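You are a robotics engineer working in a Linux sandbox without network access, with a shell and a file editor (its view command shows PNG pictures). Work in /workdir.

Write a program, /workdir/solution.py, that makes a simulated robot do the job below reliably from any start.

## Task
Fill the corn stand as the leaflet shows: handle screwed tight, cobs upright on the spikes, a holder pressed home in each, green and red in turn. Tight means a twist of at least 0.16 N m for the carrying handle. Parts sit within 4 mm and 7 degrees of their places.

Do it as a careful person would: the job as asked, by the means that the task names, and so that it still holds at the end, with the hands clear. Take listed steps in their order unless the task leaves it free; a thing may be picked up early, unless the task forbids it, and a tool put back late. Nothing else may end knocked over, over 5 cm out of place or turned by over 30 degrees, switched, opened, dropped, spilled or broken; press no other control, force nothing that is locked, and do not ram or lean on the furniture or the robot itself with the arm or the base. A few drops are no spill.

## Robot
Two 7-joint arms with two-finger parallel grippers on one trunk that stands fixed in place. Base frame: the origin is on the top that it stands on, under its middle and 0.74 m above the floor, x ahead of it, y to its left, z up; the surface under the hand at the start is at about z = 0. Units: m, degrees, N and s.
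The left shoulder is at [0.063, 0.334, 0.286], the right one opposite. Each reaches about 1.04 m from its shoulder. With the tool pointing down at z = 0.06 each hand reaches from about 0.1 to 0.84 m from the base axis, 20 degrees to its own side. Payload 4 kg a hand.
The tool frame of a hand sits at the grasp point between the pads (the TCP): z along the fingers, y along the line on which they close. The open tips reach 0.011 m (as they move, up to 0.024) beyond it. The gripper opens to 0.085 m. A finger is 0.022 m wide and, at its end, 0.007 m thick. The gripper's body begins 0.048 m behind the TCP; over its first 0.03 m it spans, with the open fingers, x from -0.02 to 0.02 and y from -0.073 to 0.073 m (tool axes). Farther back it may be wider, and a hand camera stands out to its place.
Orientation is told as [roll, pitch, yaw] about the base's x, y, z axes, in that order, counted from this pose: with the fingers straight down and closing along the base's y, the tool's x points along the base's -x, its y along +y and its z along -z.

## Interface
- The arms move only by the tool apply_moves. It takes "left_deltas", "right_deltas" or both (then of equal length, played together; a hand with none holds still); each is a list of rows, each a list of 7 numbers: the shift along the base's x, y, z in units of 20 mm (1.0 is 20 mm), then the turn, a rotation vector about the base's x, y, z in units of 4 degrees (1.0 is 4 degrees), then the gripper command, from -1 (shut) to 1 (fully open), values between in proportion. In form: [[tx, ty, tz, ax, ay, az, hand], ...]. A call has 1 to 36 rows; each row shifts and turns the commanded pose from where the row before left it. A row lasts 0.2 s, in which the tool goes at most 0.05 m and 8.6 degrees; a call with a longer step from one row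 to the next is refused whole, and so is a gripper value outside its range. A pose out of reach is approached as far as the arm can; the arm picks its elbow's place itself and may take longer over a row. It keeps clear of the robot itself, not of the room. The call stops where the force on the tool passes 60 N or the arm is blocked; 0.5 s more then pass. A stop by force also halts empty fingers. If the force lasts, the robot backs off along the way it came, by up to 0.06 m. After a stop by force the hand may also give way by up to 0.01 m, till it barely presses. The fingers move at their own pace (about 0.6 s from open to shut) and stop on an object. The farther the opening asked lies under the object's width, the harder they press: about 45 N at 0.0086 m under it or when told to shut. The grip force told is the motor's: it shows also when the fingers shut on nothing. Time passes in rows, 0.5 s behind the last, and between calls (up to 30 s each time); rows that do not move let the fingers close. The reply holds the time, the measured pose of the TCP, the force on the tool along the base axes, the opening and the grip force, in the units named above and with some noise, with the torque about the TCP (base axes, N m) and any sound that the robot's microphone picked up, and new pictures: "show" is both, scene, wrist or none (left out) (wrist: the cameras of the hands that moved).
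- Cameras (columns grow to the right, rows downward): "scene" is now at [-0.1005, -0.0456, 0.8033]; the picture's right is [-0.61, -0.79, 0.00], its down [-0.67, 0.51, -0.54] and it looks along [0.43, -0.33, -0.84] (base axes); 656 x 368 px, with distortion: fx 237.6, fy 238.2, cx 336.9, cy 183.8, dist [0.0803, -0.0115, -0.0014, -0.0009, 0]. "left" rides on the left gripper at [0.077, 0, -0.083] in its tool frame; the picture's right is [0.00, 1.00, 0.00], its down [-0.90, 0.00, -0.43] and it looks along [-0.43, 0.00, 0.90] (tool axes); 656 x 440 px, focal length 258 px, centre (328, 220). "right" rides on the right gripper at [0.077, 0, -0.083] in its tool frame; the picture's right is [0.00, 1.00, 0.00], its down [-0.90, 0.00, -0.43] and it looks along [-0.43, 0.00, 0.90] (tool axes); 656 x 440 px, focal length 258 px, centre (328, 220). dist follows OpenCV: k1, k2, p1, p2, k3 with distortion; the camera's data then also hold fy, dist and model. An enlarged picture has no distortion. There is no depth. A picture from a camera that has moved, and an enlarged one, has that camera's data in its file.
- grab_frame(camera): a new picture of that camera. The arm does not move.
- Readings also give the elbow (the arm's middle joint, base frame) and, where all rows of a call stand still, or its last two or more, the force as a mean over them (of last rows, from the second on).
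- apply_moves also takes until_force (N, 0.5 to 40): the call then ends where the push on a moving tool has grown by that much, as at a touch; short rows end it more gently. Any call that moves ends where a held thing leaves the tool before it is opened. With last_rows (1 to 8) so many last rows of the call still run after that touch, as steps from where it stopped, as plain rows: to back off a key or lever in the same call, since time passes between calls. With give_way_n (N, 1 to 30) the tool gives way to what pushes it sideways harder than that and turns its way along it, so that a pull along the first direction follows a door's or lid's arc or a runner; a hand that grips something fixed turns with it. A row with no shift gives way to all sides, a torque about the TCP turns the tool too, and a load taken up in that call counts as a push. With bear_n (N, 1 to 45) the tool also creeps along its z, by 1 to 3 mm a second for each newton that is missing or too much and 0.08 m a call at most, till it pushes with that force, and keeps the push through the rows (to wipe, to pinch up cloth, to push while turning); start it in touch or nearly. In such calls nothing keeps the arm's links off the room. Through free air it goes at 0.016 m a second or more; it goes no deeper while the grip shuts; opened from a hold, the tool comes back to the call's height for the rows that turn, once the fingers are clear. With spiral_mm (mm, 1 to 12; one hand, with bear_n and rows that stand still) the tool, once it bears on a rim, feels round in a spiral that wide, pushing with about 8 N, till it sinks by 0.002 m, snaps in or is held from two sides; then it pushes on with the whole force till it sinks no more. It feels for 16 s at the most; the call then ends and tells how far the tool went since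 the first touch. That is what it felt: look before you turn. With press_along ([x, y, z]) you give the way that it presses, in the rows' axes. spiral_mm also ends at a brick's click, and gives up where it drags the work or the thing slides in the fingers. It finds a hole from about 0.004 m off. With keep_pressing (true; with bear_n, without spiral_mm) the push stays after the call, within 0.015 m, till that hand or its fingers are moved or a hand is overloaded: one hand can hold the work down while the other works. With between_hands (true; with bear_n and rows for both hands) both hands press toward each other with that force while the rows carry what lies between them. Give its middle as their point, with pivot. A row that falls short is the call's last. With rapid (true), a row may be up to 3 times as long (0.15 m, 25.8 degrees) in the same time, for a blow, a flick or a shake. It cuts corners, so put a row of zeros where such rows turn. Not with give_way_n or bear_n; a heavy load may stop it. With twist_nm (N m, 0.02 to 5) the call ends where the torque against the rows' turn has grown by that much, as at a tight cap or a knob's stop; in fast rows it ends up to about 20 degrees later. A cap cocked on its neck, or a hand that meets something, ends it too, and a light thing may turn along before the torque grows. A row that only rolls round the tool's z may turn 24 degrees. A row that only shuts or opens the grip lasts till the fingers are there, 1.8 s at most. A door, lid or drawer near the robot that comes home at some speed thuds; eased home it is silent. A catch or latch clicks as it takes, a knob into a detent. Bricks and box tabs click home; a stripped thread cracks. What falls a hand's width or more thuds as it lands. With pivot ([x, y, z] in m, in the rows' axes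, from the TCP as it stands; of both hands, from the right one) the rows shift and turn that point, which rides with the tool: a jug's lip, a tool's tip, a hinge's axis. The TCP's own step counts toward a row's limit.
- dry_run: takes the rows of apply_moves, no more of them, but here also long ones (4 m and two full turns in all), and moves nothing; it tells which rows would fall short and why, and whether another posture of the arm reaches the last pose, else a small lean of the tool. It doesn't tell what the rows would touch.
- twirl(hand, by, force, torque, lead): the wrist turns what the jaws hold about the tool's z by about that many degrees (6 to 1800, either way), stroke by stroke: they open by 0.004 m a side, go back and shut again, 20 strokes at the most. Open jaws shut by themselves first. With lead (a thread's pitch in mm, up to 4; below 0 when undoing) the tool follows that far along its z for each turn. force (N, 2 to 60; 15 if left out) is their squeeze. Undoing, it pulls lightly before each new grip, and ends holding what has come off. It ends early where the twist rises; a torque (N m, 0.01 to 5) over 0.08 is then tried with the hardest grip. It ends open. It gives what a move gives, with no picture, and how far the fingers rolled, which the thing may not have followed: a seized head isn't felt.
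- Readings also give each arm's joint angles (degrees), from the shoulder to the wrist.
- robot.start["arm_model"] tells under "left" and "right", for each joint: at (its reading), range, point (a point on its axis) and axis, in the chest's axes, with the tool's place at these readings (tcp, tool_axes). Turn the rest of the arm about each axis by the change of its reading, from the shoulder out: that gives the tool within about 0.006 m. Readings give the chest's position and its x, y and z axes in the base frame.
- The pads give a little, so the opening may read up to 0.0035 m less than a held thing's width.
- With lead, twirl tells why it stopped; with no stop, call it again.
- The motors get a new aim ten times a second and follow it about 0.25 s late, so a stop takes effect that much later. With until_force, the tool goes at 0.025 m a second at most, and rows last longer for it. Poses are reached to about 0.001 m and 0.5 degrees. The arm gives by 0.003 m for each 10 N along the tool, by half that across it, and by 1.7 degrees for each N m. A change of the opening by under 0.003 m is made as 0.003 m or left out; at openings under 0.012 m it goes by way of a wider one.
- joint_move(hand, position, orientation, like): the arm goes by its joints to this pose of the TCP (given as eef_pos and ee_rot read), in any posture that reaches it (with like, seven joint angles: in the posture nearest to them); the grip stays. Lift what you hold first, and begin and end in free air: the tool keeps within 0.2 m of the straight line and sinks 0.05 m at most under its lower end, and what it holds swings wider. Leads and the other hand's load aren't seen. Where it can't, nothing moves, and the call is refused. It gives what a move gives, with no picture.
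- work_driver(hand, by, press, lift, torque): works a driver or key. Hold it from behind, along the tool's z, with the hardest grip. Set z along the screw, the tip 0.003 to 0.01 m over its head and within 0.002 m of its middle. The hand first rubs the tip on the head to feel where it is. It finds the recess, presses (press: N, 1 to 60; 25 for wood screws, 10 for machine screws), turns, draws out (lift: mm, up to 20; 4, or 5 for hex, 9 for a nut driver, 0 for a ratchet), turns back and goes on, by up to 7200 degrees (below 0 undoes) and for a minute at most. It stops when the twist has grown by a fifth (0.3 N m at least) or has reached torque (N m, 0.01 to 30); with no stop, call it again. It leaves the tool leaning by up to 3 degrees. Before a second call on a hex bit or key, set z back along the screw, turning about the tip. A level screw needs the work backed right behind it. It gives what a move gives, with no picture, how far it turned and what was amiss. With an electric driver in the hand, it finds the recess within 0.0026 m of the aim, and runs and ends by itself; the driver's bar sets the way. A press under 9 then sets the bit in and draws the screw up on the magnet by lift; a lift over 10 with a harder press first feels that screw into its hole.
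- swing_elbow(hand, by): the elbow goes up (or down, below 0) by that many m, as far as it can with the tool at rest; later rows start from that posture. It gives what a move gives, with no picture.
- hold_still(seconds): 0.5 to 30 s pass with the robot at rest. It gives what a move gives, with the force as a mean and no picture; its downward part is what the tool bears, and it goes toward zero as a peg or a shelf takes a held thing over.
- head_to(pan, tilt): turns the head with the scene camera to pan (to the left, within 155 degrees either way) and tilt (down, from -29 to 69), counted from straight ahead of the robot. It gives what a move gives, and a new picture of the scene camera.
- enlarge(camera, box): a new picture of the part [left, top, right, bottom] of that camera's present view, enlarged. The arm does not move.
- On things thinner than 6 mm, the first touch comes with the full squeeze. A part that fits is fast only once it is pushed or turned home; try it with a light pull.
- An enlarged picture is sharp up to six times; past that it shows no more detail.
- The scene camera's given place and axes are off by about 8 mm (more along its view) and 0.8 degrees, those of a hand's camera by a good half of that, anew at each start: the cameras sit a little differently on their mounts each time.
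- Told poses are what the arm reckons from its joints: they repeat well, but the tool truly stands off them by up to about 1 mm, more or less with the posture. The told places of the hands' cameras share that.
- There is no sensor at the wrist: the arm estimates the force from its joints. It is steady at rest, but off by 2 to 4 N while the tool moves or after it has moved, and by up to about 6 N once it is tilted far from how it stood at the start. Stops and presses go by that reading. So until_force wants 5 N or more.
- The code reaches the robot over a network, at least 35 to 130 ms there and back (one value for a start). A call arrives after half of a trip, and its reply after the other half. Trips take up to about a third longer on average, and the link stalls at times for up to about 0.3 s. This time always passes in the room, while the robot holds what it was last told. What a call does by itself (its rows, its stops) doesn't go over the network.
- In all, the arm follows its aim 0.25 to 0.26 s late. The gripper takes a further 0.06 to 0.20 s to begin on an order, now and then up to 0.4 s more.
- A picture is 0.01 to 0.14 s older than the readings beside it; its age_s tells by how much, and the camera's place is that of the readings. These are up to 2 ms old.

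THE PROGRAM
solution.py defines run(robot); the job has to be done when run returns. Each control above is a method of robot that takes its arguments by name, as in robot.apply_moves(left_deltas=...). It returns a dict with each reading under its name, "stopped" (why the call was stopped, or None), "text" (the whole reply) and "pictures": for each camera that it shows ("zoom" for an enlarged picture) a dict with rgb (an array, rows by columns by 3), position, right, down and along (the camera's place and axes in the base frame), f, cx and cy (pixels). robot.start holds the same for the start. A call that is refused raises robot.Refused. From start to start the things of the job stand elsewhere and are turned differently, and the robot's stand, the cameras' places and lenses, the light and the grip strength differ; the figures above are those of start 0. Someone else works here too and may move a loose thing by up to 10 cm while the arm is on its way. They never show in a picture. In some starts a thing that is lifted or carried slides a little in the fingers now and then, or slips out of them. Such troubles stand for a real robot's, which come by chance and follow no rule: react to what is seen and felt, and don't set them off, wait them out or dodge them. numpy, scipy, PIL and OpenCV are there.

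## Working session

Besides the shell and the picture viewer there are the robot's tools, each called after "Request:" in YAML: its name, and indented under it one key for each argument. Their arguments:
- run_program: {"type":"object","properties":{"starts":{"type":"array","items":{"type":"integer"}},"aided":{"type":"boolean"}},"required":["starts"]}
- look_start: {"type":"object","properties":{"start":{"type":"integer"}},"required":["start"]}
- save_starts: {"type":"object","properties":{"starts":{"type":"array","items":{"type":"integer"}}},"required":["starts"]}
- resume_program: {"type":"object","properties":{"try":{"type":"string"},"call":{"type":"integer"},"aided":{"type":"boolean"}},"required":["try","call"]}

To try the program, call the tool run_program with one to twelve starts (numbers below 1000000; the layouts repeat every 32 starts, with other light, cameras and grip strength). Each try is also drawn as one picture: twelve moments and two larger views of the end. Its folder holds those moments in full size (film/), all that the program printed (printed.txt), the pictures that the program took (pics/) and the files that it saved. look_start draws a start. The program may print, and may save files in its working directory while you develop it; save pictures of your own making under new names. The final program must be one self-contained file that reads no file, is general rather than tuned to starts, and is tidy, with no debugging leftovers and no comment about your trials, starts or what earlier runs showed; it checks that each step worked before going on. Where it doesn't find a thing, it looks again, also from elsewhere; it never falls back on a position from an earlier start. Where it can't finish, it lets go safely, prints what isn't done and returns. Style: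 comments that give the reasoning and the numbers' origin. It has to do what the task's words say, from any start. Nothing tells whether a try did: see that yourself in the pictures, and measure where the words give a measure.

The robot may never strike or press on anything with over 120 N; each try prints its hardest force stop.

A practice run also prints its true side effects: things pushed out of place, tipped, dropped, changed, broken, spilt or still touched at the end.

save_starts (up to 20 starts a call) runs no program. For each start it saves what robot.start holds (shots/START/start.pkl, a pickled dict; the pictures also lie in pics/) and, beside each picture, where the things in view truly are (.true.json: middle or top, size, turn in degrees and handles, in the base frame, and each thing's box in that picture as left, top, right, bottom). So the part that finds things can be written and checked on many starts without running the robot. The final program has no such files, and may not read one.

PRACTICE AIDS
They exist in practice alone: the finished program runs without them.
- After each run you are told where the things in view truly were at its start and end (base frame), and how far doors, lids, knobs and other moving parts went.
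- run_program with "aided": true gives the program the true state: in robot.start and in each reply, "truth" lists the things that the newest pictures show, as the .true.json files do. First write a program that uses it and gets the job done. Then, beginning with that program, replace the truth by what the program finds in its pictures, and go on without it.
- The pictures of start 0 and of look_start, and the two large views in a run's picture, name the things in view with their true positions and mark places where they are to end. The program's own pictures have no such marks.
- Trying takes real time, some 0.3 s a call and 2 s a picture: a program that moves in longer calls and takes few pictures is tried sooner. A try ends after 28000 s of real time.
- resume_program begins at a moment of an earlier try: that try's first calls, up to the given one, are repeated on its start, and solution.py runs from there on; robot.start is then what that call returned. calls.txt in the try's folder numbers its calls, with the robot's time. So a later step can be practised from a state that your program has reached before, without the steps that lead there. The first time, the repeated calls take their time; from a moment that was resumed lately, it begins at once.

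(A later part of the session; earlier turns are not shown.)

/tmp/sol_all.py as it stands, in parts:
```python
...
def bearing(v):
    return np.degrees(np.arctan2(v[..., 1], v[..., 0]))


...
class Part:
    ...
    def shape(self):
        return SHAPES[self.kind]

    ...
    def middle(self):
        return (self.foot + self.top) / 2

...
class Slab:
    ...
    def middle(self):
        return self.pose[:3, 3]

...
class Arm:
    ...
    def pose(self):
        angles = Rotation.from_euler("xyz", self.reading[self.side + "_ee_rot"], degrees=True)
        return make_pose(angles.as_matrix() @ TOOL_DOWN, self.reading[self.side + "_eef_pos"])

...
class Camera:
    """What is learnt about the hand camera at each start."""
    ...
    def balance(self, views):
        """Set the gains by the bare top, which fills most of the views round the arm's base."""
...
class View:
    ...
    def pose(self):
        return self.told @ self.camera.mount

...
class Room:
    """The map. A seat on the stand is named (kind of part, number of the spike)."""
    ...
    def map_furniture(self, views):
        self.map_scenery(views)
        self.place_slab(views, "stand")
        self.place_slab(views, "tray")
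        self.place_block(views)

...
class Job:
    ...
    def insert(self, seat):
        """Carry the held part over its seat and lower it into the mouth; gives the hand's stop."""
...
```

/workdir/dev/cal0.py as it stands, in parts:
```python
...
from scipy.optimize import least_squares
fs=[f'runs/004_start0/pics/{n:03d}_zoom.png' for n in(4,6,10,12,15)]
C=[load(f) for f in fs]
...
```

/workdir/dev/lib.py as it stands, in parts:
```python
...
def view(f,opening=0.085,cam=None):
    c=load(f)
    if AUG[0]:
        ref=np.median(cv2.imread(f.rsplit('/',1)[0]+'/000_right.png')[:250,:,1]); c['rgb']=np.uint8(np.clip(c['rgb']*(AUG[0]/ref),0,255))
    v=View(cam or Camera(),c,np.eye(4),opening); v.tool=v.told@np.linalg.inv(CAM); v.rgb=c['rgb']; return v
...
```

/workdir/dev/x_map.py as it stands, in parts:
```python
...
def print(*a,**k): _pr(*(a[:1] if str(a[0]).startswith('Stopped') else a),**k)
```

Request:
run_program:
  starts: [3008,3009,3010,3011,3012,3013,3014,3015,3016,3017,3018,3019]
  aided: false

```text
start 3008: the program ran to its end; ended at 1410 s after 605 calls; force stops 0; side effects: none; picture: runs/038_start3008/film.png
truly, at the start (base frame, m): corn stand middle [0.338, -0.382, 0.02], turned -5.0 degrees; corn cob middle [0.192, -0.054, 0.038], turned -88.0 degrees; corn cob middle [0.194, -0.122, 0.038], turned -48.0 degrees; corn cob middle [0.197, -0.19, 0.038], turned -8.0 degrees; corn cob middle [0.274, -0.051, 0.038], turned 32.0 degrees; corn cob middle [0.279, -0.187, 0.038], turned 72.0 degrees; corn cob middle [0.356, -0.049, 0.038], turned 112.0 degrees; corn cob middle [0.358, -0.117, 0.038], turned 152.0 degrees; corn cob middle [0.361, -0.185, 0.038], turned -168.0 degrees; carrying handle middle [0.37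, -0.61, 0.101], turned 90.0 degrees; green corn holder middle [0.171, -0.395, 0.01], turned -7.0 degrees; green corn holder middle [0.479, -0.603, 0.01], turned -100.0 degrees; red corn holder middle [0.14, -0.724, 0.01], turned 161.0 degrees; red corn holder middle [0.159, -0.302, 0.01], turned -115.0 degrees; tomato slice middle [0.38, 0.074, 0.008], turned 106.0 degrees; holder block middle [0.315, -0.61, 0.018], turned -90.0 degrees
truly, at the end (base frame, m): corn stand middle [0.338, -0.382, 0.02], turned -5.0 degrees; corn cob middle [0.278, -0.432, 0.042], turned 54.0 degrees; corn cob middle [0.398, -0.331, 0.042], turned -91.0 degrees; corn cob middle [0.417, -0.388, 0.042], turned 21.0 degrees; corn cob middle [0.345, -0.303, 0.042], turned -96.0 degrees; corn cob middle [0.389, -0.442, 0.042], turned 64.0 degrees; corn cob middle [0.288, -0.322, 0.042], turned 47.0 degrees; corn cob middle [0.331, -0.46, 0.042], turned -166.0 degrees; corn cob middle [0.261, -0.375, 0.042], turned 164.0 degrees; carrying handle middle [0.338, -0.382, 0.093], turned 103.0 degrees; green corn holder middle [0.331, -0.46, 0.085], turned -121.0 degrees; green corn holder middle [0.345, -0.303, 0.085], turned 128.0 degrees; green corn holder middle [0.417, -0.388, 0.085], turned -100.0 degrees; green corn holder middle [0.261, -0.375, 0.085], turned -101.0 degrees; red corn holder middle [0.398, -0.331, 0.085], turned 55.0 degrees; red corn holder middle [0.278, -0.432, 0.085], turned -141.0 degrees
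Trouble: the cob part slipped out of the fingers
Done: the handle is tight, and all cobs and holders show in their places.

start 3009: the program ran to its end; ended at 1171 s after 543 calls; force stops 0; side effects: none; picture: runs/038_start3009/film.png
truly, at the start (base frame, m): corn stand middle [0.31, -0.57, 0.02], turned -90.0 degrees; corn cob middle [0.278, -0.255, 0.038], turned -92.0 degrees; corn cob middle [0.276, -0.323, 0.038], turned -52.0 degrees; corn cob middle [0.274, -0.391, 0.038], turned -12.0 degrees; corn cob middle [0.36, -0.258, 0.038], turned 28.0 degrees; corn cob middle [0.356, -0.394, 0.038], turned 68.0 degrees; corn cob middle [0.442, -0.26, 0.038], turned 108.0 degrees; corn cob middle [0.44, -0.328, 0.038], turned 148.0 degrees; corn cob middle [0.438, -0.396, 0.038], turned -172.0 degrees; carrying handle middle [0.37, -0.81, 0.101], turned 90.0 degrees; green corn holder middle [0.473, -0.525, 0.01], turned 3.0 degrees; green corn holder middle [0.118, -0.941, 0.01], turned -118.0 degrees; green corn holder middle [0.141, -0.812, 0.01], turned -114.0 degrees; green corn holder middle [0.453, -0.775, 0.01], turned -45.0 degrees; red corn holder middle [0.255, -0.832, 0.033], turned -144.0 degrees; red corn holder middle [0.31, -0.939, 0.01], turned 57.0 degrees
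truly, at the end (base frame, m): corn stand middle [0.311, -0.57, 0.02], turned -90.0 degrees; corn cob middle [0.366, -0.514, 0.042], turned -126.0 degrees; corn cob middle [0.366, -0.626, 0.042], turned -141.0 degrees; corn cob middle [0.389, -0.569, 0.042], turned -24.0 degrees; corn cob middle [0.255, -0.626, 0.042], turned 68.0 degrees; corn cob middle [0.31, -0.649, 0.042], turned 78.0 degrees; corn cob middle [0.255, -0.515, 0.042], turned 64.0 degrees; corn cob middle [0.232, -0.57, 0.042], turned 145.0 degrees; corn cob middle [0.311, -0.491, 0.042], turned 148.0 degrees; carrying handle middle [0.311, -0.57, 0.093], turned 63.0 degrees; green corn holder middle [0.31, -0.649, 0.085], turned -121.0 degrees; green corn holder middle [0.389, -0.569, 0.085], turned 82.0 degrees; green corn holder middle [0.311, -0.491, 0.085], turned 71.0 degrees; green corn holder middle [0.232, -0.57, 0.085], turned -178.0 degrees; red corn holder middle [0.255, -0.626, 0.085], turned -99.0 degrees; red corn holder middle [0.366, -0.514, 0.085], turned 75.0 degrees
Trouble: the hand met something on its way down
Done: the handle is tight, and all cobs and holders show in their places.

start 3010: the program ran to its end; ended at 1262 s after 569 calls; force stops 0; side effects: none; picture: runs/038_start3010/film.png
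truly, at the start (base frame, m): corn stand middle [0.31, -0.37, 0.02], turned -90.0 degrees; corn cob middle [0.203, -0.042, 0.038], turned -89.0 degrees; corn cob middle [0.204, -0.11, 0.038], turned -49.0 degrees; corn cob middle [0.206, -0.178, 0.038], turned -9.0 degrees; corn cob middle [0.285, -0.041, 0.038], turned 31.0 degrees; corn cob middle [0.288, -0.177, 0.038], turned 71.0 degrees; corn cob middle [0.367, -0.039, 0.038], turned 111.0 degrees; corn cob middle [0.368, -0.107, 0.038], turned 151.0 degrees; corn cob middle [0.37, -0.175, 0.038], turned -169.0 degrees; carrying handle middle [0.37, -0.61, 0.101], turned 90.0 degrees; green corn holder middle [0.144, -0.463, 0.01], turned -147.0 degrees; green corn holder middle [0.513, -0.568, 0.01], turned -100.0 degrees; green corn holder middle [0.152, -0.686, 0.01], turned -122.0 degrees; green corn holder middle [0.128, -0.556, 0.01], turned -166.0 degrees; red corn holder middle [0.061, -0.519, 0.01], turned -101.0 degrees; red corn holder middle [0.152, -0.392, 0.01], turned 142.0 degrees
truly, at the end (base frame, m): corn stand middle [0.31, -0.37, 0.02], turned -90.0 degrees; corn cob middle [0.255, -0.314, 0.042], turned -154.0 degrees; corn cob middle [0.389, -0.37, 0.042], turned -134.0 degrees; corn cob middle [0.365, -0.426, 0.042], turned 7.0 degrees; corn cob middle [0.366, -0.315, 0.042], turned 31.0 degrees; corn cob middle [0.255, -0.426, 0.042], turned 26.0 degrees; corn cob middle [0.31, -0.449, 0.042], turned 57.0 degrees; corn cob middle [0.311, -0.292, 0.042], turned 82.0 degrees; corn cob middle [0.233, -0.371, 0.042], turned 166.0 degrees; carrying handle middle [0.31, -0.37, 0.093], turned 154.0 degrees; green corn holder middle [0.311, -0.292, 0.085], turned 118.0 degrees; green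 corn holder middle [0.31, -0.449, 0.085], turned -139.0 degrees; green corn holder middle [0.389, -0.37, 0.085], turned 45.0 degrees; green corn holder middle [0.233, -0.371, 0.085], turned -100.0 degrees; red corn holder middle [0.365, -0.426, 0.085], turned -123.0 degrees; red corn holder middle [0.255, -0.426, 0.085], turned -121.0 degrees
Trouble: the hand met something on its way down
Done: the handle is tight, and all cobs and holders show in their places.

start 3011: the program ran to its end; ended at 1652 s after 742 calls; force stops 0; side effects: none; picture: runs/038_start3011/film.png
truly, at the start (base frame, m): corn stand middle [0.31, -0.57, 0.02], turned -90.0 degrees; corn cob middle [0.238, -0.237, 0.038], turned -90.0 degrees; corn cob middle [0.238, -0.305, 0.038], turned -50.0 degrees; corn cob middle [0.238, -0.373, 0.038], turned -10.0 degrees; corn cob middle [0.32, -0.237, 0.038], turned 30.0 degrees; corn cob middle [0.32, -0.373, 0.038], turned 70.0 degrees; corn cob middle [0.402, -0.237, 0.038], turned 110.0 degrees; corn cob middle [0.402, -0.305, 0.038], turned 150.0 degrees; corn cob middle [0.402, -0.373, 0.038], turned -170.0 degrees; carrying handle middle [0.37, -0.81, 0.101], turned 90.0 degrees; green corn holder middle [0.146, -0.626, 0.01], turned -60.0 degrees; green corn holder middle [0.222, -0.948, 0.01], turned -62.0 degrees; green corn holder middle [0.079, -0.79, 0.01], turned -143.0 degrees; green corn holder middle [0.297, -0.739, 0.033], turned 130.0 degrees; red corn holder middle [0.465, -0.597, 0.01], turned -34.0 degrees; red corn holder middle [0.082, -0.704, 0.01], turned -172.0 degrees
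truly, at the end (base frame, m): corn stand middle [0.31, -0.57, 0.02], turned -90.0 degrees; corn cob middle [0.366, -0.516, 0.042], turned -150.0 degrees; corn cob middle [0.365, -0.626, 0.042], turned -170.0 degrees; corn cob middle [0.389, -0.571, 0.042], turned -25.0 degrees; corn cob middle [0.255, -0.625, 0.042], turned -90.0 degrees; corn cob middle [0.31, -0.649, 0.042], turned 80.0 degrees; corn cob middle [0.256, -0.515, 0.042], turned 65.0 degrees; corn cob middle [0.311, -0.492, 0.042], turned 145.0 degrees; corn cob middle [0.232, -0.571, 0.042], turned -175.0 degrees; carrying handle middle [0.31, -0.57, 0.093], turned 153.0 degrees; green corn holder middle [0.311, -0.492, 0.085], turned 92.0 degrees; green corn holder middle [0.31, -0.649, 0.085], turned -134.0 degrees; green corn holder middle [0.389, -0.571, 0.085], turned 41.0 degrees; green corn holder middle [0.232, -0.571, 0.085], turned 12.0 degrees; red corn holder middle [0.365, -0.626, 0.085], turned 41.0 degrees; red corn holder middle [0.366, -0.516, 0.085], turned 50.0 degrees
Trouble: the green part is not where it was seen
Trouble: the green part is not where it was seen
Trouble: the green part is not where it was seen
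Trouble: the fingers shut on nothing
Done: the handle is tight, and all cobs and holders show in their places.

start 3012: the program ran to its end; ended at 1264 s after 557 calls; force stops 0; side effects: none; picture: runs/038_start3012/film.png
truly, at the start (base frame, m): corn stand middle [0.308, -0.366, 0.02], turned -90.0 degrees; corn cob middle [0.277, -0.06, 0.038], turned -88.0 degrees; corn cob middle [0.28, -0.128, 0.038], turned -48.0 degrees; corn cob middle [0.283, -0.196, 0.038], turned -8.0 degrees; corn cob middle [0.359, -0.056, 0.038], turned 32.0 degrees; corn cob middle [0.365, -0.192, 0.038], turned 72.0 degrees; corn cob middle [0.441, -0.053, 0.038], turned 112.0 degrees; corn cob middle [0.444, -0.121, 0.038], turned 152.0 degrees; corn cob middle [0.447, -0.189, 0.038], turned -168.0 degrees; carrying handle middle [0.37, -0.61, 0.101], turned 90.0 degrees; green corn holder middle [0.468, -0.531, 0.01], turned -89.0 degrees; green corn holder middle [0.475, -0.393, 0.01], turned 179.0 degrees; green corn holder middle [0.377, -0.773, 0.01], turned -126.0 degrees; red corn holder middle [0.305, -0.542, 0.033], turned 90.0 degrees; red corn holder middle [0.24, -0.811, 0.01], turned -110.0 degrees; red corn holder middle [0.09, -0.717, 0.01], turned 148.0 degrees
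truly, at the end (base frame, m): corn stand middle [0.308, -0.366, 0.02], turned -90.0 degrees; corn cob middle [0.307, -0.288, 0.042], turned -93.0 degrees; corn cob middle [0.385, -0.367, 0.042], turned -143.0 degrees; corn cob middle [0.362, -0.422, 0.042], turned -97.0 degrees; corn cob middle [0.362, -0.311, 0.042], turned 20.0 degrees; corn cob middle [0.307, -0.444, 0.042], turned -27.0 degrees; corn cob middle [0.252, -0.311, 0.042], turned 48.0 degrees; corn cob middle [0.252, -0.422, 0.042], turned -173.0 degrees; corn cob middle [0.229, -0.365, 0.042], turned 167.0 degrees; carrying handle middle [0.308, -0.366, 0.093], turned 142.0 degrees; green corn holder middle [0.229, -0.365, 0.085], turned -97.0 degrees; green corn holder middle [0.385, -0.367, 0.085], turned -82.0 degrees; green corn holder middle [0.307, -0.288, 0.085], turned 91.0 degrees; green corn holder middle [0.307, -0.444, 0.085], turned -138.0 degrees; red corn holder middle [0.362, -0.311, 0.085], turned 90.0 degrees; red corn holder middle [0.362, -0.422, 0.085], turned -54.0 degrees
Trouble: the fingers shut on nothing
Done: the handle is tight, and all cobs and holders show in their places.

start 3013: the program ran to its end; ended at 1508 s after 674 calls; force stops 0; side effects: none; picture: runs/038_start3013/film.png
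truly, at the start (base frame, m): corn stand middle [0.09, -0.634, 0.02], turned -90.0 degrees; corn cob middle [0.198, -0.297, 0.038], turned -98.0 degrees; corn cob middle [0.188, -0.364, 0.038], turned -58.0 degrees; corn cob middle [0.178, -0.431, 0.038], turned -18.0 degrees; corn cob middle [0.279, -0.309, 0.038], turned 22.0 degrees; corn cob middle [0.259, -0.443, 0.038], turned 62.0 degrees; corn cob middle [0.36, -0.321, 0.038], turned 102.0 degrees; corn cob middle [0.35, -0.388, 0.038], turned 142.0 degrees; corn cob middle [0.34, -0.455, 0.038], turned -178.0 degrees; carrying handle middle [0.32, -0.86, 0.101], turned 90.0 degrees; green corn holder middle [0.247, -0.537, 0.01], turned -116.0 degrees; green corn holder middle [0.316, -0.655, 0.01], turned 100.0 degrees; green corn holder middle [0.377, -0.724, 0.01], turned 104.0 degrees; green corn holder middle [0.341, -1.022, 0.01], turned 77.0 degrees; red corn holder middle [0.288, -0.719, 0.01], turned 82.0 degrees; red corn holder middle [0.269, -0.993, 0.01], turned -75.0 degrees
truly, at the end (base frame, m): corn stand middle [0.09, -0.634, 0.02], turned -90.0 degrees; corn cob middle [0.09, -0.556, 0.042], turned -179.0 degrees; corn cob middle [0.034, -0.689, 0.042], turned 171.0 degrees; corn cob middle [0.011, -0.634, 0.042], turned -78.0 degrees; corn cob middle [0.145, -0.689, 0.042], turned -28.0 degrees; corn cob middle [0.089, -0.712, 0.042], turned -59.0 degrees; corn cob middle [0.145, -0.578, 0.042], turned -156.0 degrees; corn cob middle [0.034, -0.579, 0.042], turned 94.0 degrees; corn cob middle [0.168, -0.634, 0.042], turned 146.0 degrees; carrying handle middle [0.09, -0.634, 0.093], turned 122.0 degrees; green corn holder middle [0.09, -0.556, 0.085], turned -22.0 degrees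; green corn holder middle [0.168, -0.634, 0.085], turned 50.0 degrees; green corn holder middle [0.011, -0.634, 0.085], turned 159.0 degrees; green corn holder middle [0.089, -0.712, 0.085], turned -1.0 degrees; red corn holder middle [0.145, -0.689, 0.085], turned 48.0 degrees; red corn holder middle [0.145, -0.578, 0.085], turned 53.0 degrees
Trouble: the cob part sits askew in the fingers
Trouble: the green part slipped out of the fingers
Done: the handle is tight, and all cobs and holders show in their places.

start 3014: the program ran to its end; ended at 1428 s after 645 calls; force stops 0; side effects: none; picture: runs/038_start3014/film.png
truly, at the start (base frame, m): corn stand middle [0.31, -0.57, 0.02], turned -90.0 degrees; corn cob middle [0.219, -0.254, 0.038], turned -90.0 degrees; corn cob middle [0.219, -0.322, 0.038], turned -50.0 degrees; corn cob middle [0.218, -0.39, 0.038], turned -10.0 degrees; corn cob middle [0.301, -0.255, 0.038], turned 30.0 degrees; corn cob middle [0.3, -0.391, 0.038], turned 70.0 degrees; corn cob middle [0.383, -0.255, 0.038], turned 110.0 degrees; corn cob middle [0.383, -0.323, 0.038], turned 150.0 degrees; corn cob middle [0.382, -0.391, 0.038], turned -170.0 degrees; carrying handle middle [0.37, -0.81, 0.101], turned 90.0 degrees; green corn holder middle [0.462, -0.627, 0.01], turned -71.0 degrees; green corn holder middle [0.472, -0.834, 0.01], turned -36.0 degrees; green corn holder middle [0.335, -0.702, 0.01], turned -67.0 degrees; green corn holder middle [0.244, -0.981, 0.01], turned -32.0 degrees; red corn holder middle [0.459, -0.526, 0.01], turned 38.0 degrees; red corn holder middle [0.097, -0.598, 0.01], turned 70.0 degrees
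truly, at the end (base frame, m): corn stand middle [0.31, -0.569, 0.02], turned -90.0 degrees; corn cob middle [0.365, -0.513, 0.042], turned -125.0 degrees; corn cob middle [0.366, -0.624, 0.042], turned -20.0 degrees; corn cob middle [0.388, -0.569, 0.042], turned -25.0 degrees; corn cob middle [0.254, -0.625, 0.042], turned 57.0 degrees; corn cob middle [0.31, -0.648, 0.042], turned 79.0 degrees; corn cob middle [0.231, -0.57, 0.042], turned 105.0 degrees; corn cob middle [0.31, -0.491, 0.042], turned 110.0 degrees; corn cob middle [0.255, -0.515, 0.042], turned 130.0 degrees; carrying handle middle [0.31, -0.569, 0.093], turned 69.0 degrees; green corn holder middle [0.231, -0.57, 0.085], turned -128.0 degrees; green corn holder middle [0.31, -0.648, 0.085], turned -120.0 degrees; green corn holder middle [0.31, -0.491, 0.085], turned 101.0 degrees; green corn holder middle [0.388, -0.569, 0.085], turned 64.0 degrees; red corn holder middle [0.255, -0.515, 0.085], turned -141.0 degrees; red corn holder middle [0.254, -0.625, 0.085], turned -178.0 degrees
Trouble: the green part slipped out of the fingers
Trouble: the red part slipped out of the fingers
Done: the handle is tight, and all cobs and holders show in their places.

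start 3015: the program ran to its end; ended at 1238 s after 547 calls; force stops 0; side effects: none; picture: runs/038_start3015/film.png
truly, at the start (base frame, m): corn stand middle [0.31, -0.57, 0.02], turned -90.0 degrees; corn cob middle [0.274, -0.243, 0.038], turned -92.0 degrees; corn cob middle [0.271, -0.311, 0.038], turned -52.0 degrees; corn cob middle [0.268, -0.379, 0.038], turned -12.0 degrees; corn cob middle [0.356, -0.247, 0.038], turned 28.0 degrees; corn cob middle [0.35, -0.383, 0.038], turned 68.0 degrees; corn cob middle [0.438, -0.25, 0.038], turned 108.0 degrees; corn cob middle [0.435, -0.318, 0.038], turned 148.0 degrees; corn cob middle [0.432, -0.386, 0.038], turned -172.0 degrees; carrying handle middle [0.37, -0.81, 0.101], turned 90.0 degrees; green corn holder middle [0.139, -0.727, 0.01], turned -176.0 degrees; green corn holder middle [0.476, -0.609, 0.01], turned -121.0 degrees; green corn holder middle [0.167, -0.809, 0.01], turned 38.0 degrees; green corn holder middle [0.308, -0.954, 0.01], turned -55.0 degrees; red corn holder middle [0.465, -0.519, 0.01], turned -145.0 degrees; red corn holder middle [0.472, -0.691, 0.01], turned 73.0 degrees
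truly, at the end (base frame, m): corn stand middle [0.311, -0.57, 0.02], turned -90.0 degrees; corn cob middle [0.389, -0.57, 0.042], turned -167.0 degrees; corn cob middle [0.366, -0.626, 0.042], turned -142.0 degrees; corn cob middle [0.366, -0.515, 0.042], turned 13.0 degrees; corn cob middle [0.256, -0.515, 0.042], turned -17.0 degrees; corn cob middle [0.311, -0.649, 0.042], turned 78.0 degrees; corn cob middle [0.256, -0.626, 0.042], turned 138.0 degrees; corn cob middle [0.232, -0.57, 0.042], turned 143.0 degrees; corn cob middle [0.311, -0.491, 0.042], turned 148.0 degrees; carrying handle middle [0.311, -0.57, 0.093], turned 62.0 degrees; green corn holder middle [0.389, -0.57, 0.085], turned 60.0 degrees; green corn holder middle [0.311, -0.649, 0.085], turned -121.0 degrees; green corn holder middle [0.311, -0.491, 0.085], turned 77.0 degrees; green corn holder middle [0.232, -0.57, 0.085], turned -162.0 degrees; red corn holder middle [0.256, -0.515, 0.085], turned -162.0 degrees; red corn holder middle [0.366, -0.515, 0.085], turned 79.0 degrees
Done: the handle is tight, and all cobs and holders show in their places.

start 3016: the program ran to its end; ended at 1276 s after 535 calls; force stops 0; side effects: none; picture: runs/038_start3016/film.png
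truly, at the start (base frame, m): corn stand middle [0.26, -0.37, 0.02], turned -90.0 degrees; corn cob middle [0.16, -0.063, 0.038], turned -89.0 degrees; corn cob middle [0.161, -0.131, 0.038], turned -49.0 degrees; corn cob middle [0.161, -0.199, 0.038], turned -9.0 degrees; corn cob middle [0.242, -0.063, 0.038], turned 31.0 degrees; corn cob middle [0.243, -0.199, 0.038], turned 71.0 degrees; corn cob middle [0.324, -0.062, 0.038], turned 111.0 degrees; corn cob middle [0.325, -0.13, 0.038], turned 151.0 degrees; corn cob middle [0.325, -0.198, 0.038], turned -169.0 degrees; carrying handle middle [0.32, -0.61, 0.101], turned 90.0 degrees; green corn holder middle [0.06, -0.705, 0.01], turned -168.0 degrees; green corn holder middle [0.205, -0.587, 0.033], turned 90.0 degrees; green corn holder middle [0.414, -0.414, 0.01], turned 154.0 degrees; green corn holder middle [0.088, -0.541, 0.01], turned -134.0 degrees; red corn holder middle [0.354, -0.741, 0.01], turned -35.0 degrees; red corn holder middle [0.04, -0.601, 0.01], turned 163.0 degrees
truly, at the end (base frame, m): corn stand middle [0.257, -0.367, 0.02], turned -91.0 degrees; corn cob middle [0.257, -0.288, 0.042], turned -104.0 degrees; corn cob middle [0.311, -0.422, 0.042], turned -75.0 degrees; corn cob middle [0.335, -0.368, 0.042], turned 16.0 degrees; corn cob middle [0.255, -0.444, 0.042], turned 31.0 degrees; corn cob middle [0.202, -0.31, 0.042], turned -174.0 degrees; corn cob middle [0.312, -0.312, 0.042], turned 66.0 degrees; corn cob middle [0.201, -0.421, 0.042], turned 96.0 degrees; corn cob middle [0.179, -0.365, 0.042], turned 165.0 degrees; carrying handle middle [0.257, -0.367, 0.093], turned 87.0 degrees; green corn holder middle [0.179, -0.365, 0.085], turned 72.0 degrees; green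 corn holder middle [0.255, -0.444, 0.085], turned -50.0 degrees; green corn holder middle [0.257, -0.288, 0.085], turned 110.0 degrees; green corn holder middle [0.335, -0.368, 0.085], turned 51.0 degrees; red corn holder middle [0.311, -0.422, 0.085], turned 70.0 degrees; red corn holder middle [0.202, -0.31, 0.085], turned 108.0 degrees
Done: the handle is tight, and all cobs and holders show in their places.

start 3017: the program ran to its end; ended at 1167 s after 515 calls; force stops 0; side effects: none; picture: runs/038_start3017/film.png
truly, at the start (base frame, m): corn stand middle [0.31, -0.57, 0.02], turned -90.0 degrees; corn cob middle [0.279, -0.267, 0.038], turned -89.0 degrees; corn cob middle [0.28, -0.335, 0.038], turned -49.0 degrees; corn cob middle [0.28, -0.403, 0.038], turned -9.0 degrees; corn cob middle [0.361, -0.266, 0.038], turned 31.0 degrees; corn cob middle [0.362, -0.402, 0.038], turned 71.0 degrees; corn cob middle [0.443, -0.265, 0.038], turned 111.0 degrees; corn cob middle [0.444, -0.333, 0.038], turned 151.0 degrees; corn cob middle [0.444, -0.401, 0.038], turned -169.0 degrees; carrying handle middle [0.363, -0.798, 0.101], turned 87.0 degrees; green corn holder middle [0.472, -0.756, 0.01], turned -43.0 degrees; green corn holder middle [0.141, -0.96, 0.01], turned -51.0 degrees; green corn holder middle [0.065, -0.678, 0.01], turned -92.0 degrees; green corn holder middle [0.464, -0.864, 0.01], turned -63.0 degrees; red corn holder middle [0.481, -0.58, 0.01], turned 64.0 degrees; red corn holder middle [0.482, -0.658, 0.01], turned -101.0 degrees
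truly, at the end (base frame, m): corn stand middle [0.31, -0.57, 0.02], turned -90.0 degrees; corn cob middle [0.388, -0.57, 0.042], turned -164.0 degrees; corn cob middle [0.365, -0.626, 0.042], turned -125.0 degrees; corn cob middle [0.365, -0.515, 0.042], turned 16.0 degrees; corn cob middle [0.255, -0.516, 0.042], turned -14.0 degrees; corn cob middle [0.231, -0.571, 0.042], turned 96.0 degrees; corn cob middle [0.31, -0.492, 0.042], turned 60.0 degrees; corn cob middle [0.31, -0.649, 0.042], turned 111.0 degrees; corn cob middle [0.254, -0.626, 0.042], turned -138.0 degrees; carrying handle middle [0.31, -0.57, 0.093], turned 145.0 degrees; green corn holder middle [0.231, -0.571, 0.085], turned -166.0 degrees; green corn holder middle [0.388, -0.57, 0.085], turned 98.0 degrees; green corn holder middle [0.31, -0.649, 0.085], turned -122.0 degrees; green corn holder middle [0.31, -0.492, 0.085], turned 41.0 degrees; red corn holder middle [0.254, -0.626, 0.085], turned -160.0 degrees; red corn holder middle [0.365, -0.515, 0.085], turned 70.0 degrees
Done: the handle is tight, and all cobs and holders show in their places.

start 3018: the program ran to its end; ended at 1456 s after 648 calls; force stops 0; side effects: none; picture: runs/038_start3018/film.png
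truly, at the start (base frame, m): corn stand middle [0.205, -0.58, 0.02], turned 178.0 degrees; corn cob middle [0.218, -0.26, 0.038], turned -84.0 degrees; corn cob middle [0.225, -0.328, 0.038], turned -44.0 degrees; corn cob middle [0.233, -0.395, 0.038], turned -4.0 degrees; corn cob middle [0.3, -0.251, 0.038], turned 36.0 degrees; corn cob middle [0.314, -0.386, 0.038], turned 76.0 degrees; corn cob middle [0.381, -0.242, 0.038], turned 116.0 degrees; corn cob middle [0.388, -0.31, 0.038], turned 156.0 degrees; corn cob middle [0.396, -0.378, 0.038], turned -164.0 degrees; carrying handle middle [0.37, -0.81, 0.101], turned 90.0 degrees; green corn holder middle [0.44, -0.58, 0.01], turned 121.0 degrees; green corn holder middle [0.123, -0.757, 0.01], turned -155.0 degrees; green corn holder middle [0.207, -0.746, 0.01], turned 178.0 degrees; green corn holder middle [0.468, -0.852, 0.01], turned 122.0 degrees; red corn holder middle [0.381, -0.53, 0.01], turned -51.0 degrees; red corn holder middle [0.406, -0.64, 0.01], turned -52.0 degrees
truly, at the end (base frame, m): corn stand middle [0.205, -0.58, 0.02], turned 178.0 degrees; corn cob middle [0.284, -0.582, 0.042], turned -159.0 degrees; corn cob middle [0.258, -0.637, 0.042], turned -149.0 degrees; corn cob middle [0.203, -0.658, 0.042], turned 2.0 degrees; corn cob middle [0.148, -0.634, 0.042], turned -20.0 degrees; corn cob middle [0.262, -0.526, 0.042], turned 161.0 degrees; corn cob middle [0.207, -0.502, 0.042], turned 62.0 degrees; corn cob middle [0.127, -0.579, 0.042], turned 166.0 degrees; corn cob middle [0.151, -0.524, 0.042], turned -44.0 degrees; carrying handle middle [0.205, -0.58, 0.093], turned 43.0 degrees; green corn holder middle [0.207, -0.502, 0.085], turned 41.0 degrees; green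 corn holder middle [0.127, -0.579, 0.085], turned -172.0 degrees; green corn holder middle [0.284, -0.582, 0.085], turned 22.0 degrees; green corn holder middle [0.203, -0.658, 0.085], turned -148.0 degrees; red corn holder middle [0.151, -0.524, 0.085], turned 173.0 degrees; red corn holder middle [0.262, -0.526, 0.085], turned 74.0 degrees
Trouble: the fingers shut on nothing
Trouble: the red part slipped out of the fingers
Trouble: the red part is not where it was seen
Done: the handle is tight, and all cobs and holders show in their places.

start 3019: the program ran to its end; ended at 1215 s after 531 calls; force stops 0; side effects: none; picture: runs/038_start3019/film.png
truly, at the start (base frame, m): corn stand middle [0.31, -0.57, 0.02], turned -90.0 degrees; corn cob middle [0.245, -0.243, 0.038], turned -88.0 degrees; corn cob middle [0.248, -0.311, 0.038], turned -48.0 degrees; corn cob middle [0.25, -0.379, 0.038], turned -8.0 degrees; corn cob middle [0.327, -0.241, 0.038], turned 32.0 degrees; corn cob middle [0.332, -0.377, 0.038], turned 72.0 degrees; corn cob middle [0.409, -0.238, 0.038], turned 112.0 degrees; corn cob middle [0.411, -0.306, 0.038], turned 152.0 degrees; corn cob middle [0.414, -0.374, 0.038], turned -168.0 degrees; carrying handle middle [0.38, -0.817, 0.101], turned 89.0 degrees; green corn holder middle [0.469, -0.546, 0.01], turned -123.0 degrees; green corn holder middle [0.211, -0.735, 0.01], turned -165.0 degrees; green corn holder middle [0.143, -0.574, 0.01], turned -107.0 degrees; green corn holder middle [0.473, -0.885, 0.01], turned -76.0 degrees; red corn holder middle [0.463, -0.667, 0.01], turned 56.0 degrees; red corn holder middle [0.162, -0.663, 0.01], turned -47.0 degrees
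truly, at the end (base frame, m): corn stand middle [0.31, -0.57, 0.02], turned -90.0 degrees; corn cob middle [0.366, -0.514, 0.042], turned -123.0 degrees; corn cob middle [0.366, -0.625, 0.042], turned -18.0 degrees; corn cob middle [0.389, -0.569, 0.042], turned -23.0 degrees; corn cob middle [0.256, -0.625, 0.042], turned -73.0 degrees; corn cob middle [0.311, -0.648, 0.042], turned 67.0 degrees; corn cob middle [0.256, -0.515, 0.042], turned 52.0 degrees; corn cob middle [0.233, -0.57, 0.042], turned 146.0 degrees; corn cob middle [0.311, -0.492, 0.042], turned -173.0 degrees; carrying handle middle [0.31, -0.57, 0.093], turned 148.0 degrees; green corn holder middle [0.233, -0.57, 0.085], turned 164.0 degrees; green corn holder middle [0.311, -0.648, 0.085], turned -109.0 degrees; green corn holder middle [0.311, -0.492, 0.085], turned 88.0 degrees; green corn holder middle [0.389, -0.569, 0.085], turned 146.0 degrees; red corn holder middle [0.366, -0.625, 0.085], turned -128.0 degrees; red corn holder middle [0.366, -0.514, 0.085], turned 74.0 degrees
Done: the handle is tight, and all cobs and holders show in their places.
```

```bash
cd /workdir; cmp solution.py <(cat src/[a-f]_*.py) && echo same; cp solution.py dev/solution_038.py; ls runs/038_start3008 runs/038_start3008/film | head -40; python - <<'E'
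import cv2,glob,numpy as np
T=[]
for d in sorted(glob.glob('/workdir/runs/038_*')):
    fs=sorted(glob.glob(d+'/pics/*.png'),key=lambda f:int(f.split('/')[-1].split('_')[0]))
    im=cv2.imread(fs[-1]) if fs else cv2.imread(d+'/film.png')[600:,660:1260]
    im=cv2.resize(im,(400,400)); cv2.putText(im,d[-4:],(5,20),0,.7,(0,255,255),2); T.append(im)
cv2.imwrite('/tmp/end038.png',np.vstack([np.hstack(T[i:i+4]) for i in range(0,12,4)]))
E
```

```text
same
runs/038_start3008:
calls.txt
film
film.png
pics
printed.txt
solution.py

runs/038_start3008/film:
00_0s.png
01_49s.png
02_77s.png
03_119s.png
04_219s.png
05_338s.png
06_479s.png
07_595s.png
08_815s.png
09_1117s.png
10_1241s.png
11_1410s.png
```

View /tmp/end038.png

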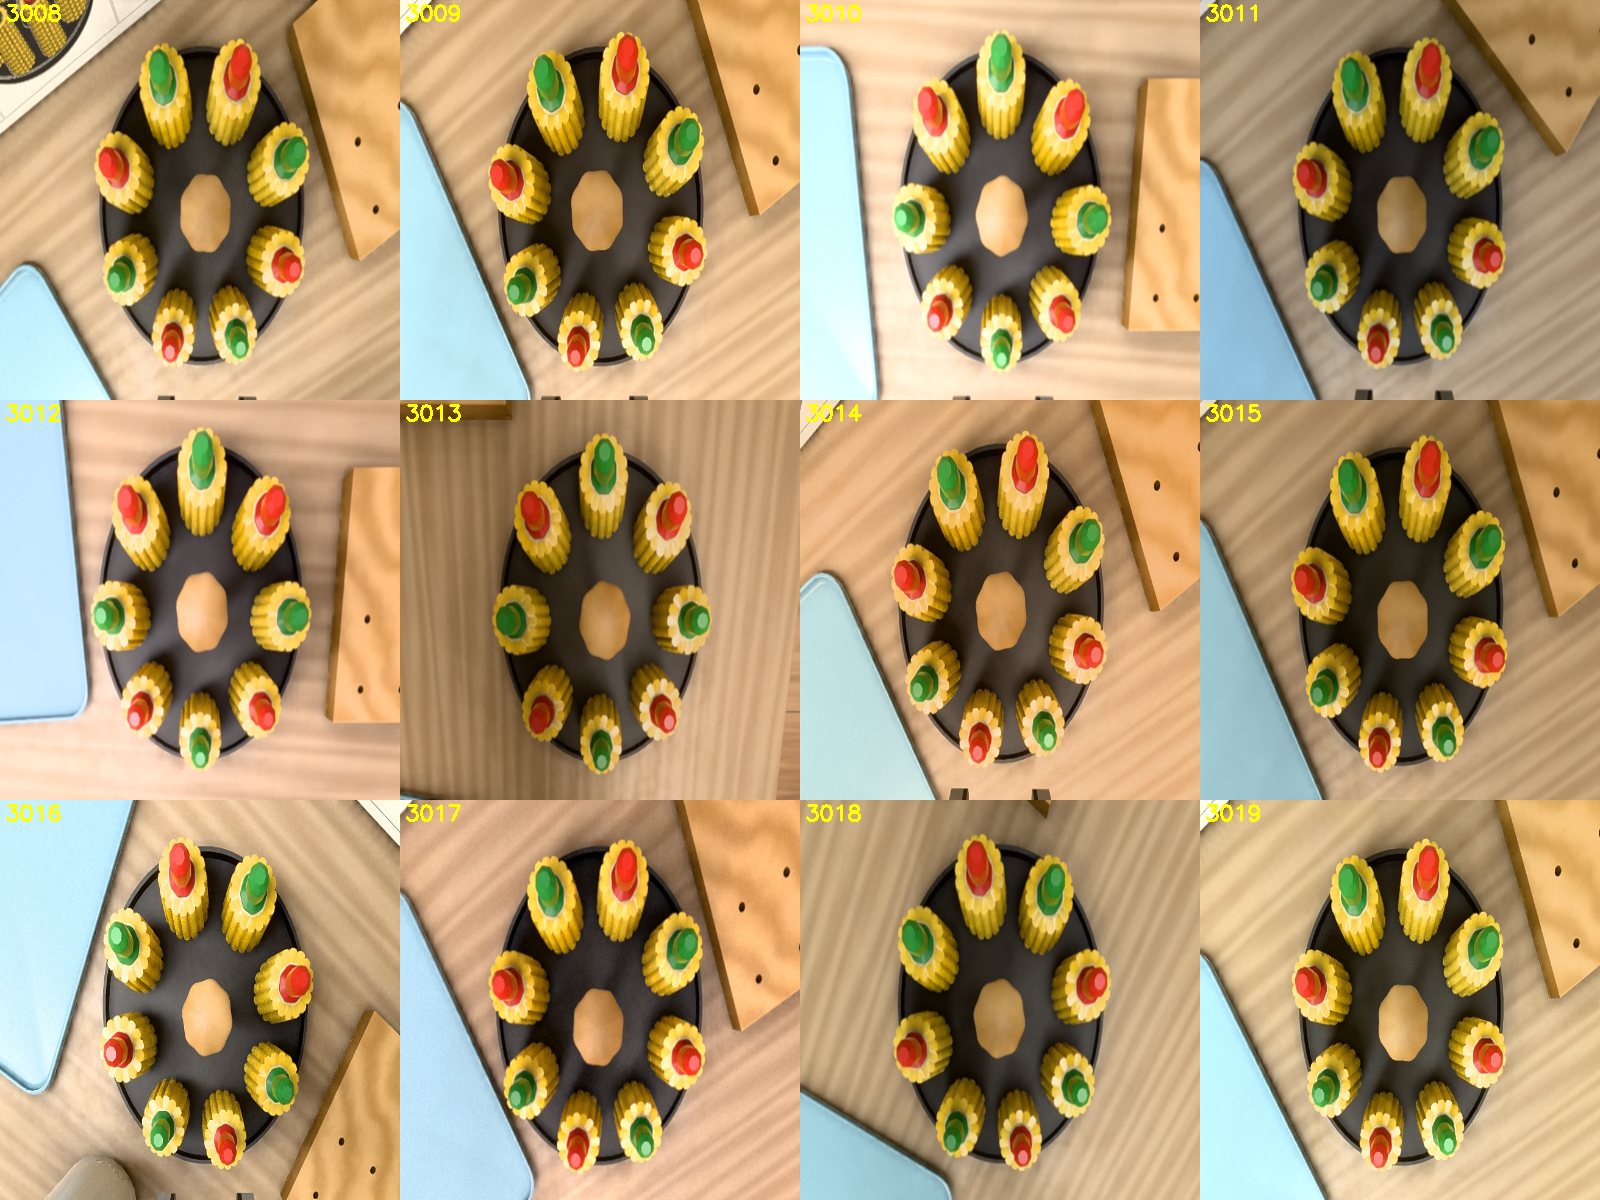

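```bash
cd /workdir; for s in 3009 3010 3011 3013; do echo $s; ls runs/038_start$s/pics | grep png | sed 's/_right.png/R/; s/_zoom.png//; s/_.*png/x/' | tr '\n' ' '; echo; grep grab_frame runs/038_start$s/calls.txt | awk '{printf "%s(%d) ",$1,$2}'; echo; done
```

```text
3009
000x 000R 000x 007R 009R 011R 014R 016R 018R 021 023 026 029 032 035 038 040 043 046 056 057 072 076 085 097 100 112 125 128 136 147 150 158 161R 163R 165R 167R 169R 171R 175 177 179 181 185 187 189 192 203 215 218 227 239 243 250 262 265 273 285 288 297 308 311 319 320 335 339 348 349 365 368 378 379 393 397 407 408 427 430 444 445 463 466 479 480 497 501 516 524 525 542 545 559 568 569 587 589 
5(13) 7(16) 9(18) 11(20) 13(22) 15(24) 136(382) 138(385) 140(387) 142(389) 144(391) 146(394) 
3010
000x 000R 000x 007R 009R 011R 014R 016R 018R 021 023 026 028 031 034 037 039 042 044 047 049 052 054 057 059 062 064 067 069 072 074 077 079 083 100 108 109 125 131 140 154 157 165 175 178 185 189R 191R 193R 195R 197R 199R 201 203 206 208 210 212 214 216 218 220 223 225 227 230 240 250 254 261 273 276 284 295 298 306 317 320 329 340 343 352 361 364 376 377 392 395 405 406 423 426 435 436 449 452 462 463 482 486 496 497 513 516 526 527 542 545 559 574 575 590 594 602 603 617 619 
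5(10) 7(12) 9(14) 11(17) 13(19) 15(22) 158(439) 160(441) 162(444) 164(446) 166(448) 168(450) 
3011
000x 000R 000x 006R 008R 011R 013R 015R 018R 021 023 026 029 032 035 038 040 043 045 048 050 053 055 058 061 063 066 069 078 079 094 097 109 114 117R 119R 122R 124R 126R 128R 131 134 136 138 140 142 144 148 150 152 156 167 172 175R 177R 179R 181R 183R 186R 189 191 194 196 198 200 202 204 207 209 211 213 215 219 221 223 226 238 242 245R 247R 249R 251R 254R 256R 259 261 263 266 269 272 274 276 279 294 303 312 315 326 336 339 347 357 360 370 382 385 395 406 409 418 421R 423R 425R 427R 429R 431R 434 436 438 441 443 445 447 450 457 468 471 479 491 494 503 514 518 528 529 544 547 557 558 570 575 588 589 606 609 618 619 635 638 651 659 660 672 675 685 686 697 700 713 726 732 737 750 753 767 778 779 793 795 
5(13) 7(15) 9(18) 11(20) 13(23) 15(25) 95(303) 97(305) 99(307) 101(310) 103(312) 105(314) 148(404) 150(407) 152(409) 154(411) 156(414) 158(417) 213(533) 215(535) 217(537) 219(539) 221(542) 223(544) 379(889) 381(891) 383(894) 385(896) 387(898) 389(901) 
3013
000x 000R 000x 007R 009R 011R 014R 016R 018R 022 025 027 030 033 036 038 041 043 048 050 053 056 058 061 063 065 068 070 072 076 079 081 085 093 094 108 114 122 137 140 150 162 165 181 195 199 206 218 221 229 240 244 257 260R 263R 265R 267R 269R 271R 274 276 278 281 283 285 287 289 291 294 303 315 318 328 339 345 352 361 370 382 386 394 395 409 412 420 421 438 441 454 455 472 475 489 500 501 519 522 535 545 546 560 563 577 586 589R 591R 593R 595R 597R 599R 602 605 617 618 636 639 653 664 665 681 684 697 707 708 724 726 
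5(11) 7(13) 9(15) 11(18) 13(20) 15(22) 224(593) 226(595) 228(597) 230(600) 232(602) 234(604) 537(1239) 539(1241) 541(1244) 543(1246) 545(1248) 547(1251) 
```

```bash
cd /workdir; cat > dev/pm.py <<'E'
import cv2,glob,numpy as np,sys
T=[]
for a in sys.argv[2:]:
    r,ns=a.split(':')
    for n in ns.split(','):
        f=glob.glob(f'/workdir/runs/*{r}/pics/{int(n):03d}_*.png')[-1]; im=cv2.imread(f); k=min(320/im.shape[1],240/im.shape[0]); im=cv2.resize(im,None,fx=k,fy=k,interpolation=cv2.INTER_AREA)[:240,:320]
        c=np.zeros((240,320,3),np.uint8); c[:im.shape[0],:im.shape[1]]=im; cv2.putText(c,r[-4:]+':'+n,(5,16),0,.5,(0,255,255),1); T.append(c)
w=int(sys.argv[1]); T+=[T[0]*0]*(-len(T)%w)
cv2.imwrite('/tmp/pm.png',np.vstack([np.hstack(T[i:i+w]) for i in range(0,len(T),w)]))
E
python dev/pm.py 4 3009:158,165,177,192 3010:185,193,195,230 3011:97,109,114,156,167,172,226,238,242,279,418,425 3013:257,265,276,294
```

```text
(no output)
```

View /tmp/pm.png

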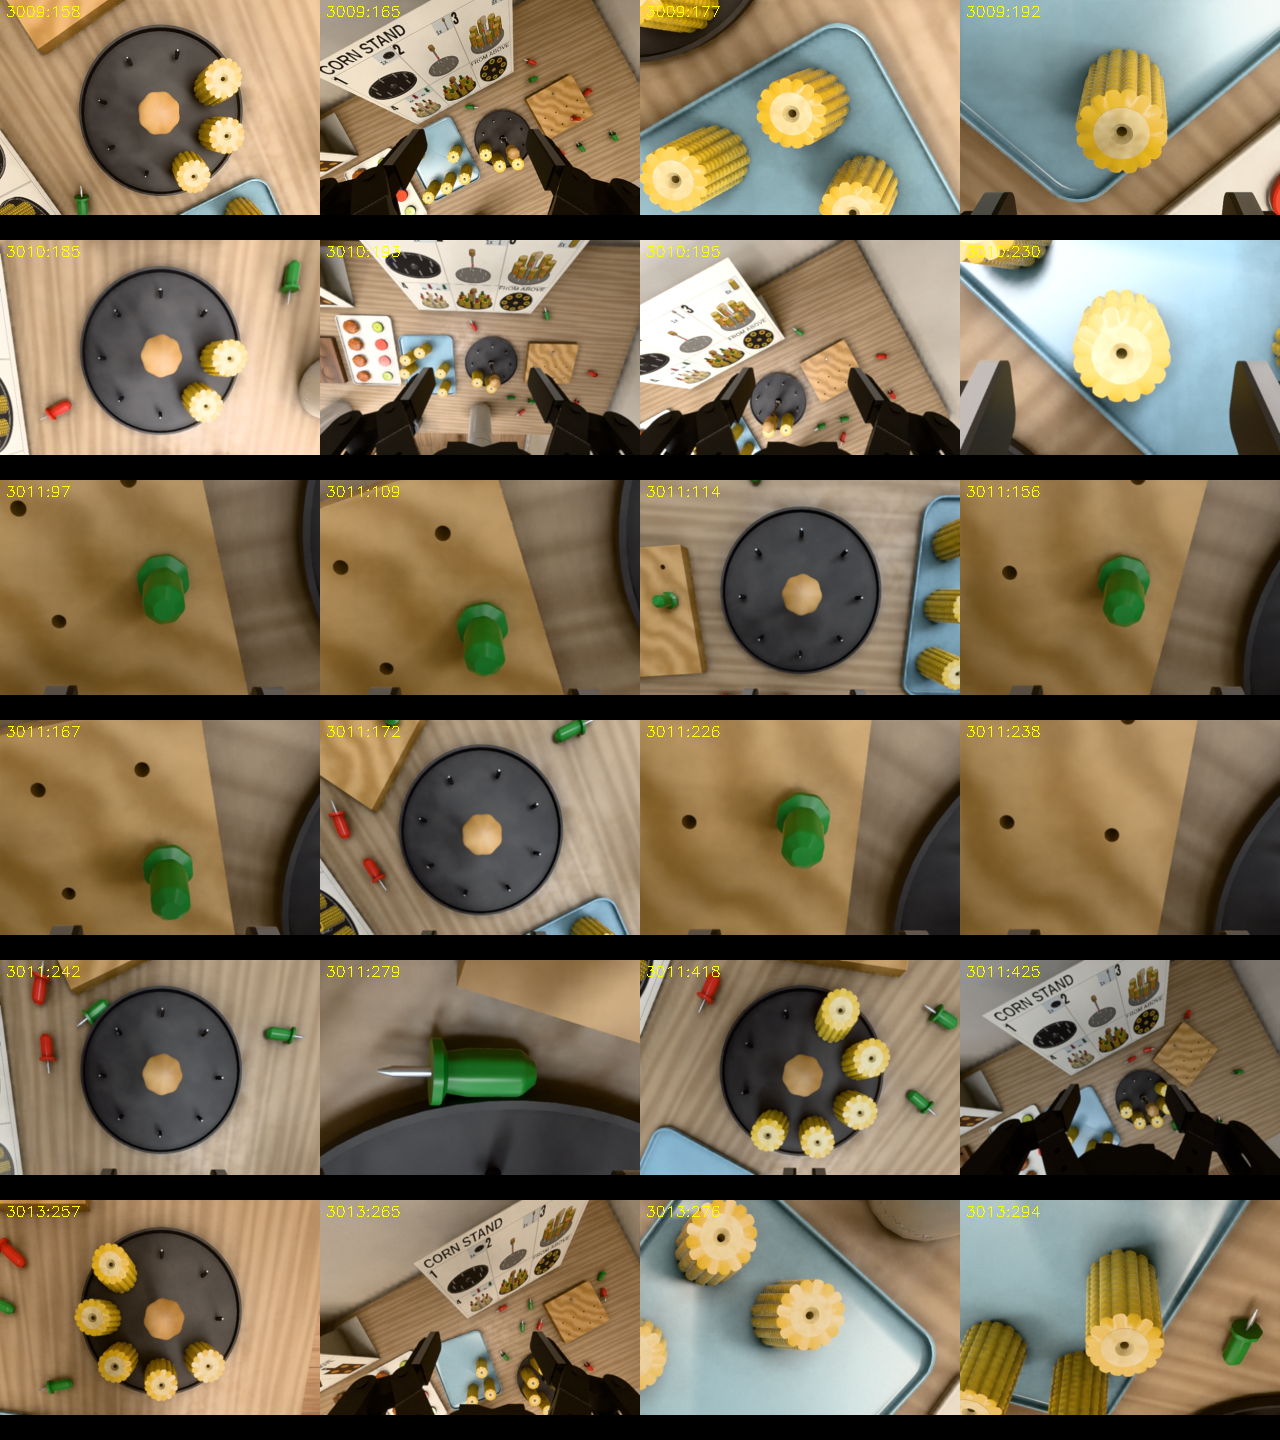

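```bash
cd /workdir; cat > dev/t_blk2.py <<'E'
import sys; sys.path.insert(0,'/workdir/dev')
from lib import *
d=glob.glob('/workdir/runs/'+sys.argv[1])[0]
fs=[f for f in sorted(glob.glob(d+'/pics/*_right.png'),key=lambda f:int(f.split('/')[-1].split('_')[0])) if '/000_' not in f]
for i in range(0,len(fs),6):
    cam=Camera(); V=[view(f,cam=cam) for f in fs[i:i+6]]; cam.balance(V)
    R=Room(np.array([.06,-.33,.286])); R.map_furniture(V)
    print(fs[i].split('/')[-1],[(k,(s.middle[:2]*1000).round(),round(float(bearing(s.pose[:3,0])))) for k,s in R.slabs.items()])
E
python dev/t_blk2.py 038_start3011
```

```text
006_right.png [('stand', array([ 309., -574.]), 0), ('tray', array([ 322., -308.]), -1), ('block', array([ 313., -811.]), 0)]
117_right.png [('stand', array([ 310., -575.]), 0), ('tray', array([ 322., -308.]), -1), ('block', array([ 334., -816.]), 4)]
175_right.png [('stand', array([ 311., -575.]), 0), ('tray', array([ 322., -309.]), -1), ('block', array([ 379., -791.]), 28)]
245_right.png [('stand', array([ 308., -573.]), 0), ('tray', array([ 321., -307.]), 0), ('block', array([ 378., -792.]), 23)]
421_right.png [('stand', array([ 309., -574.]), 0), ('tray', array([ 323., -309.]), -1), ('block', array([ 380., -793.]), 23)]
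```

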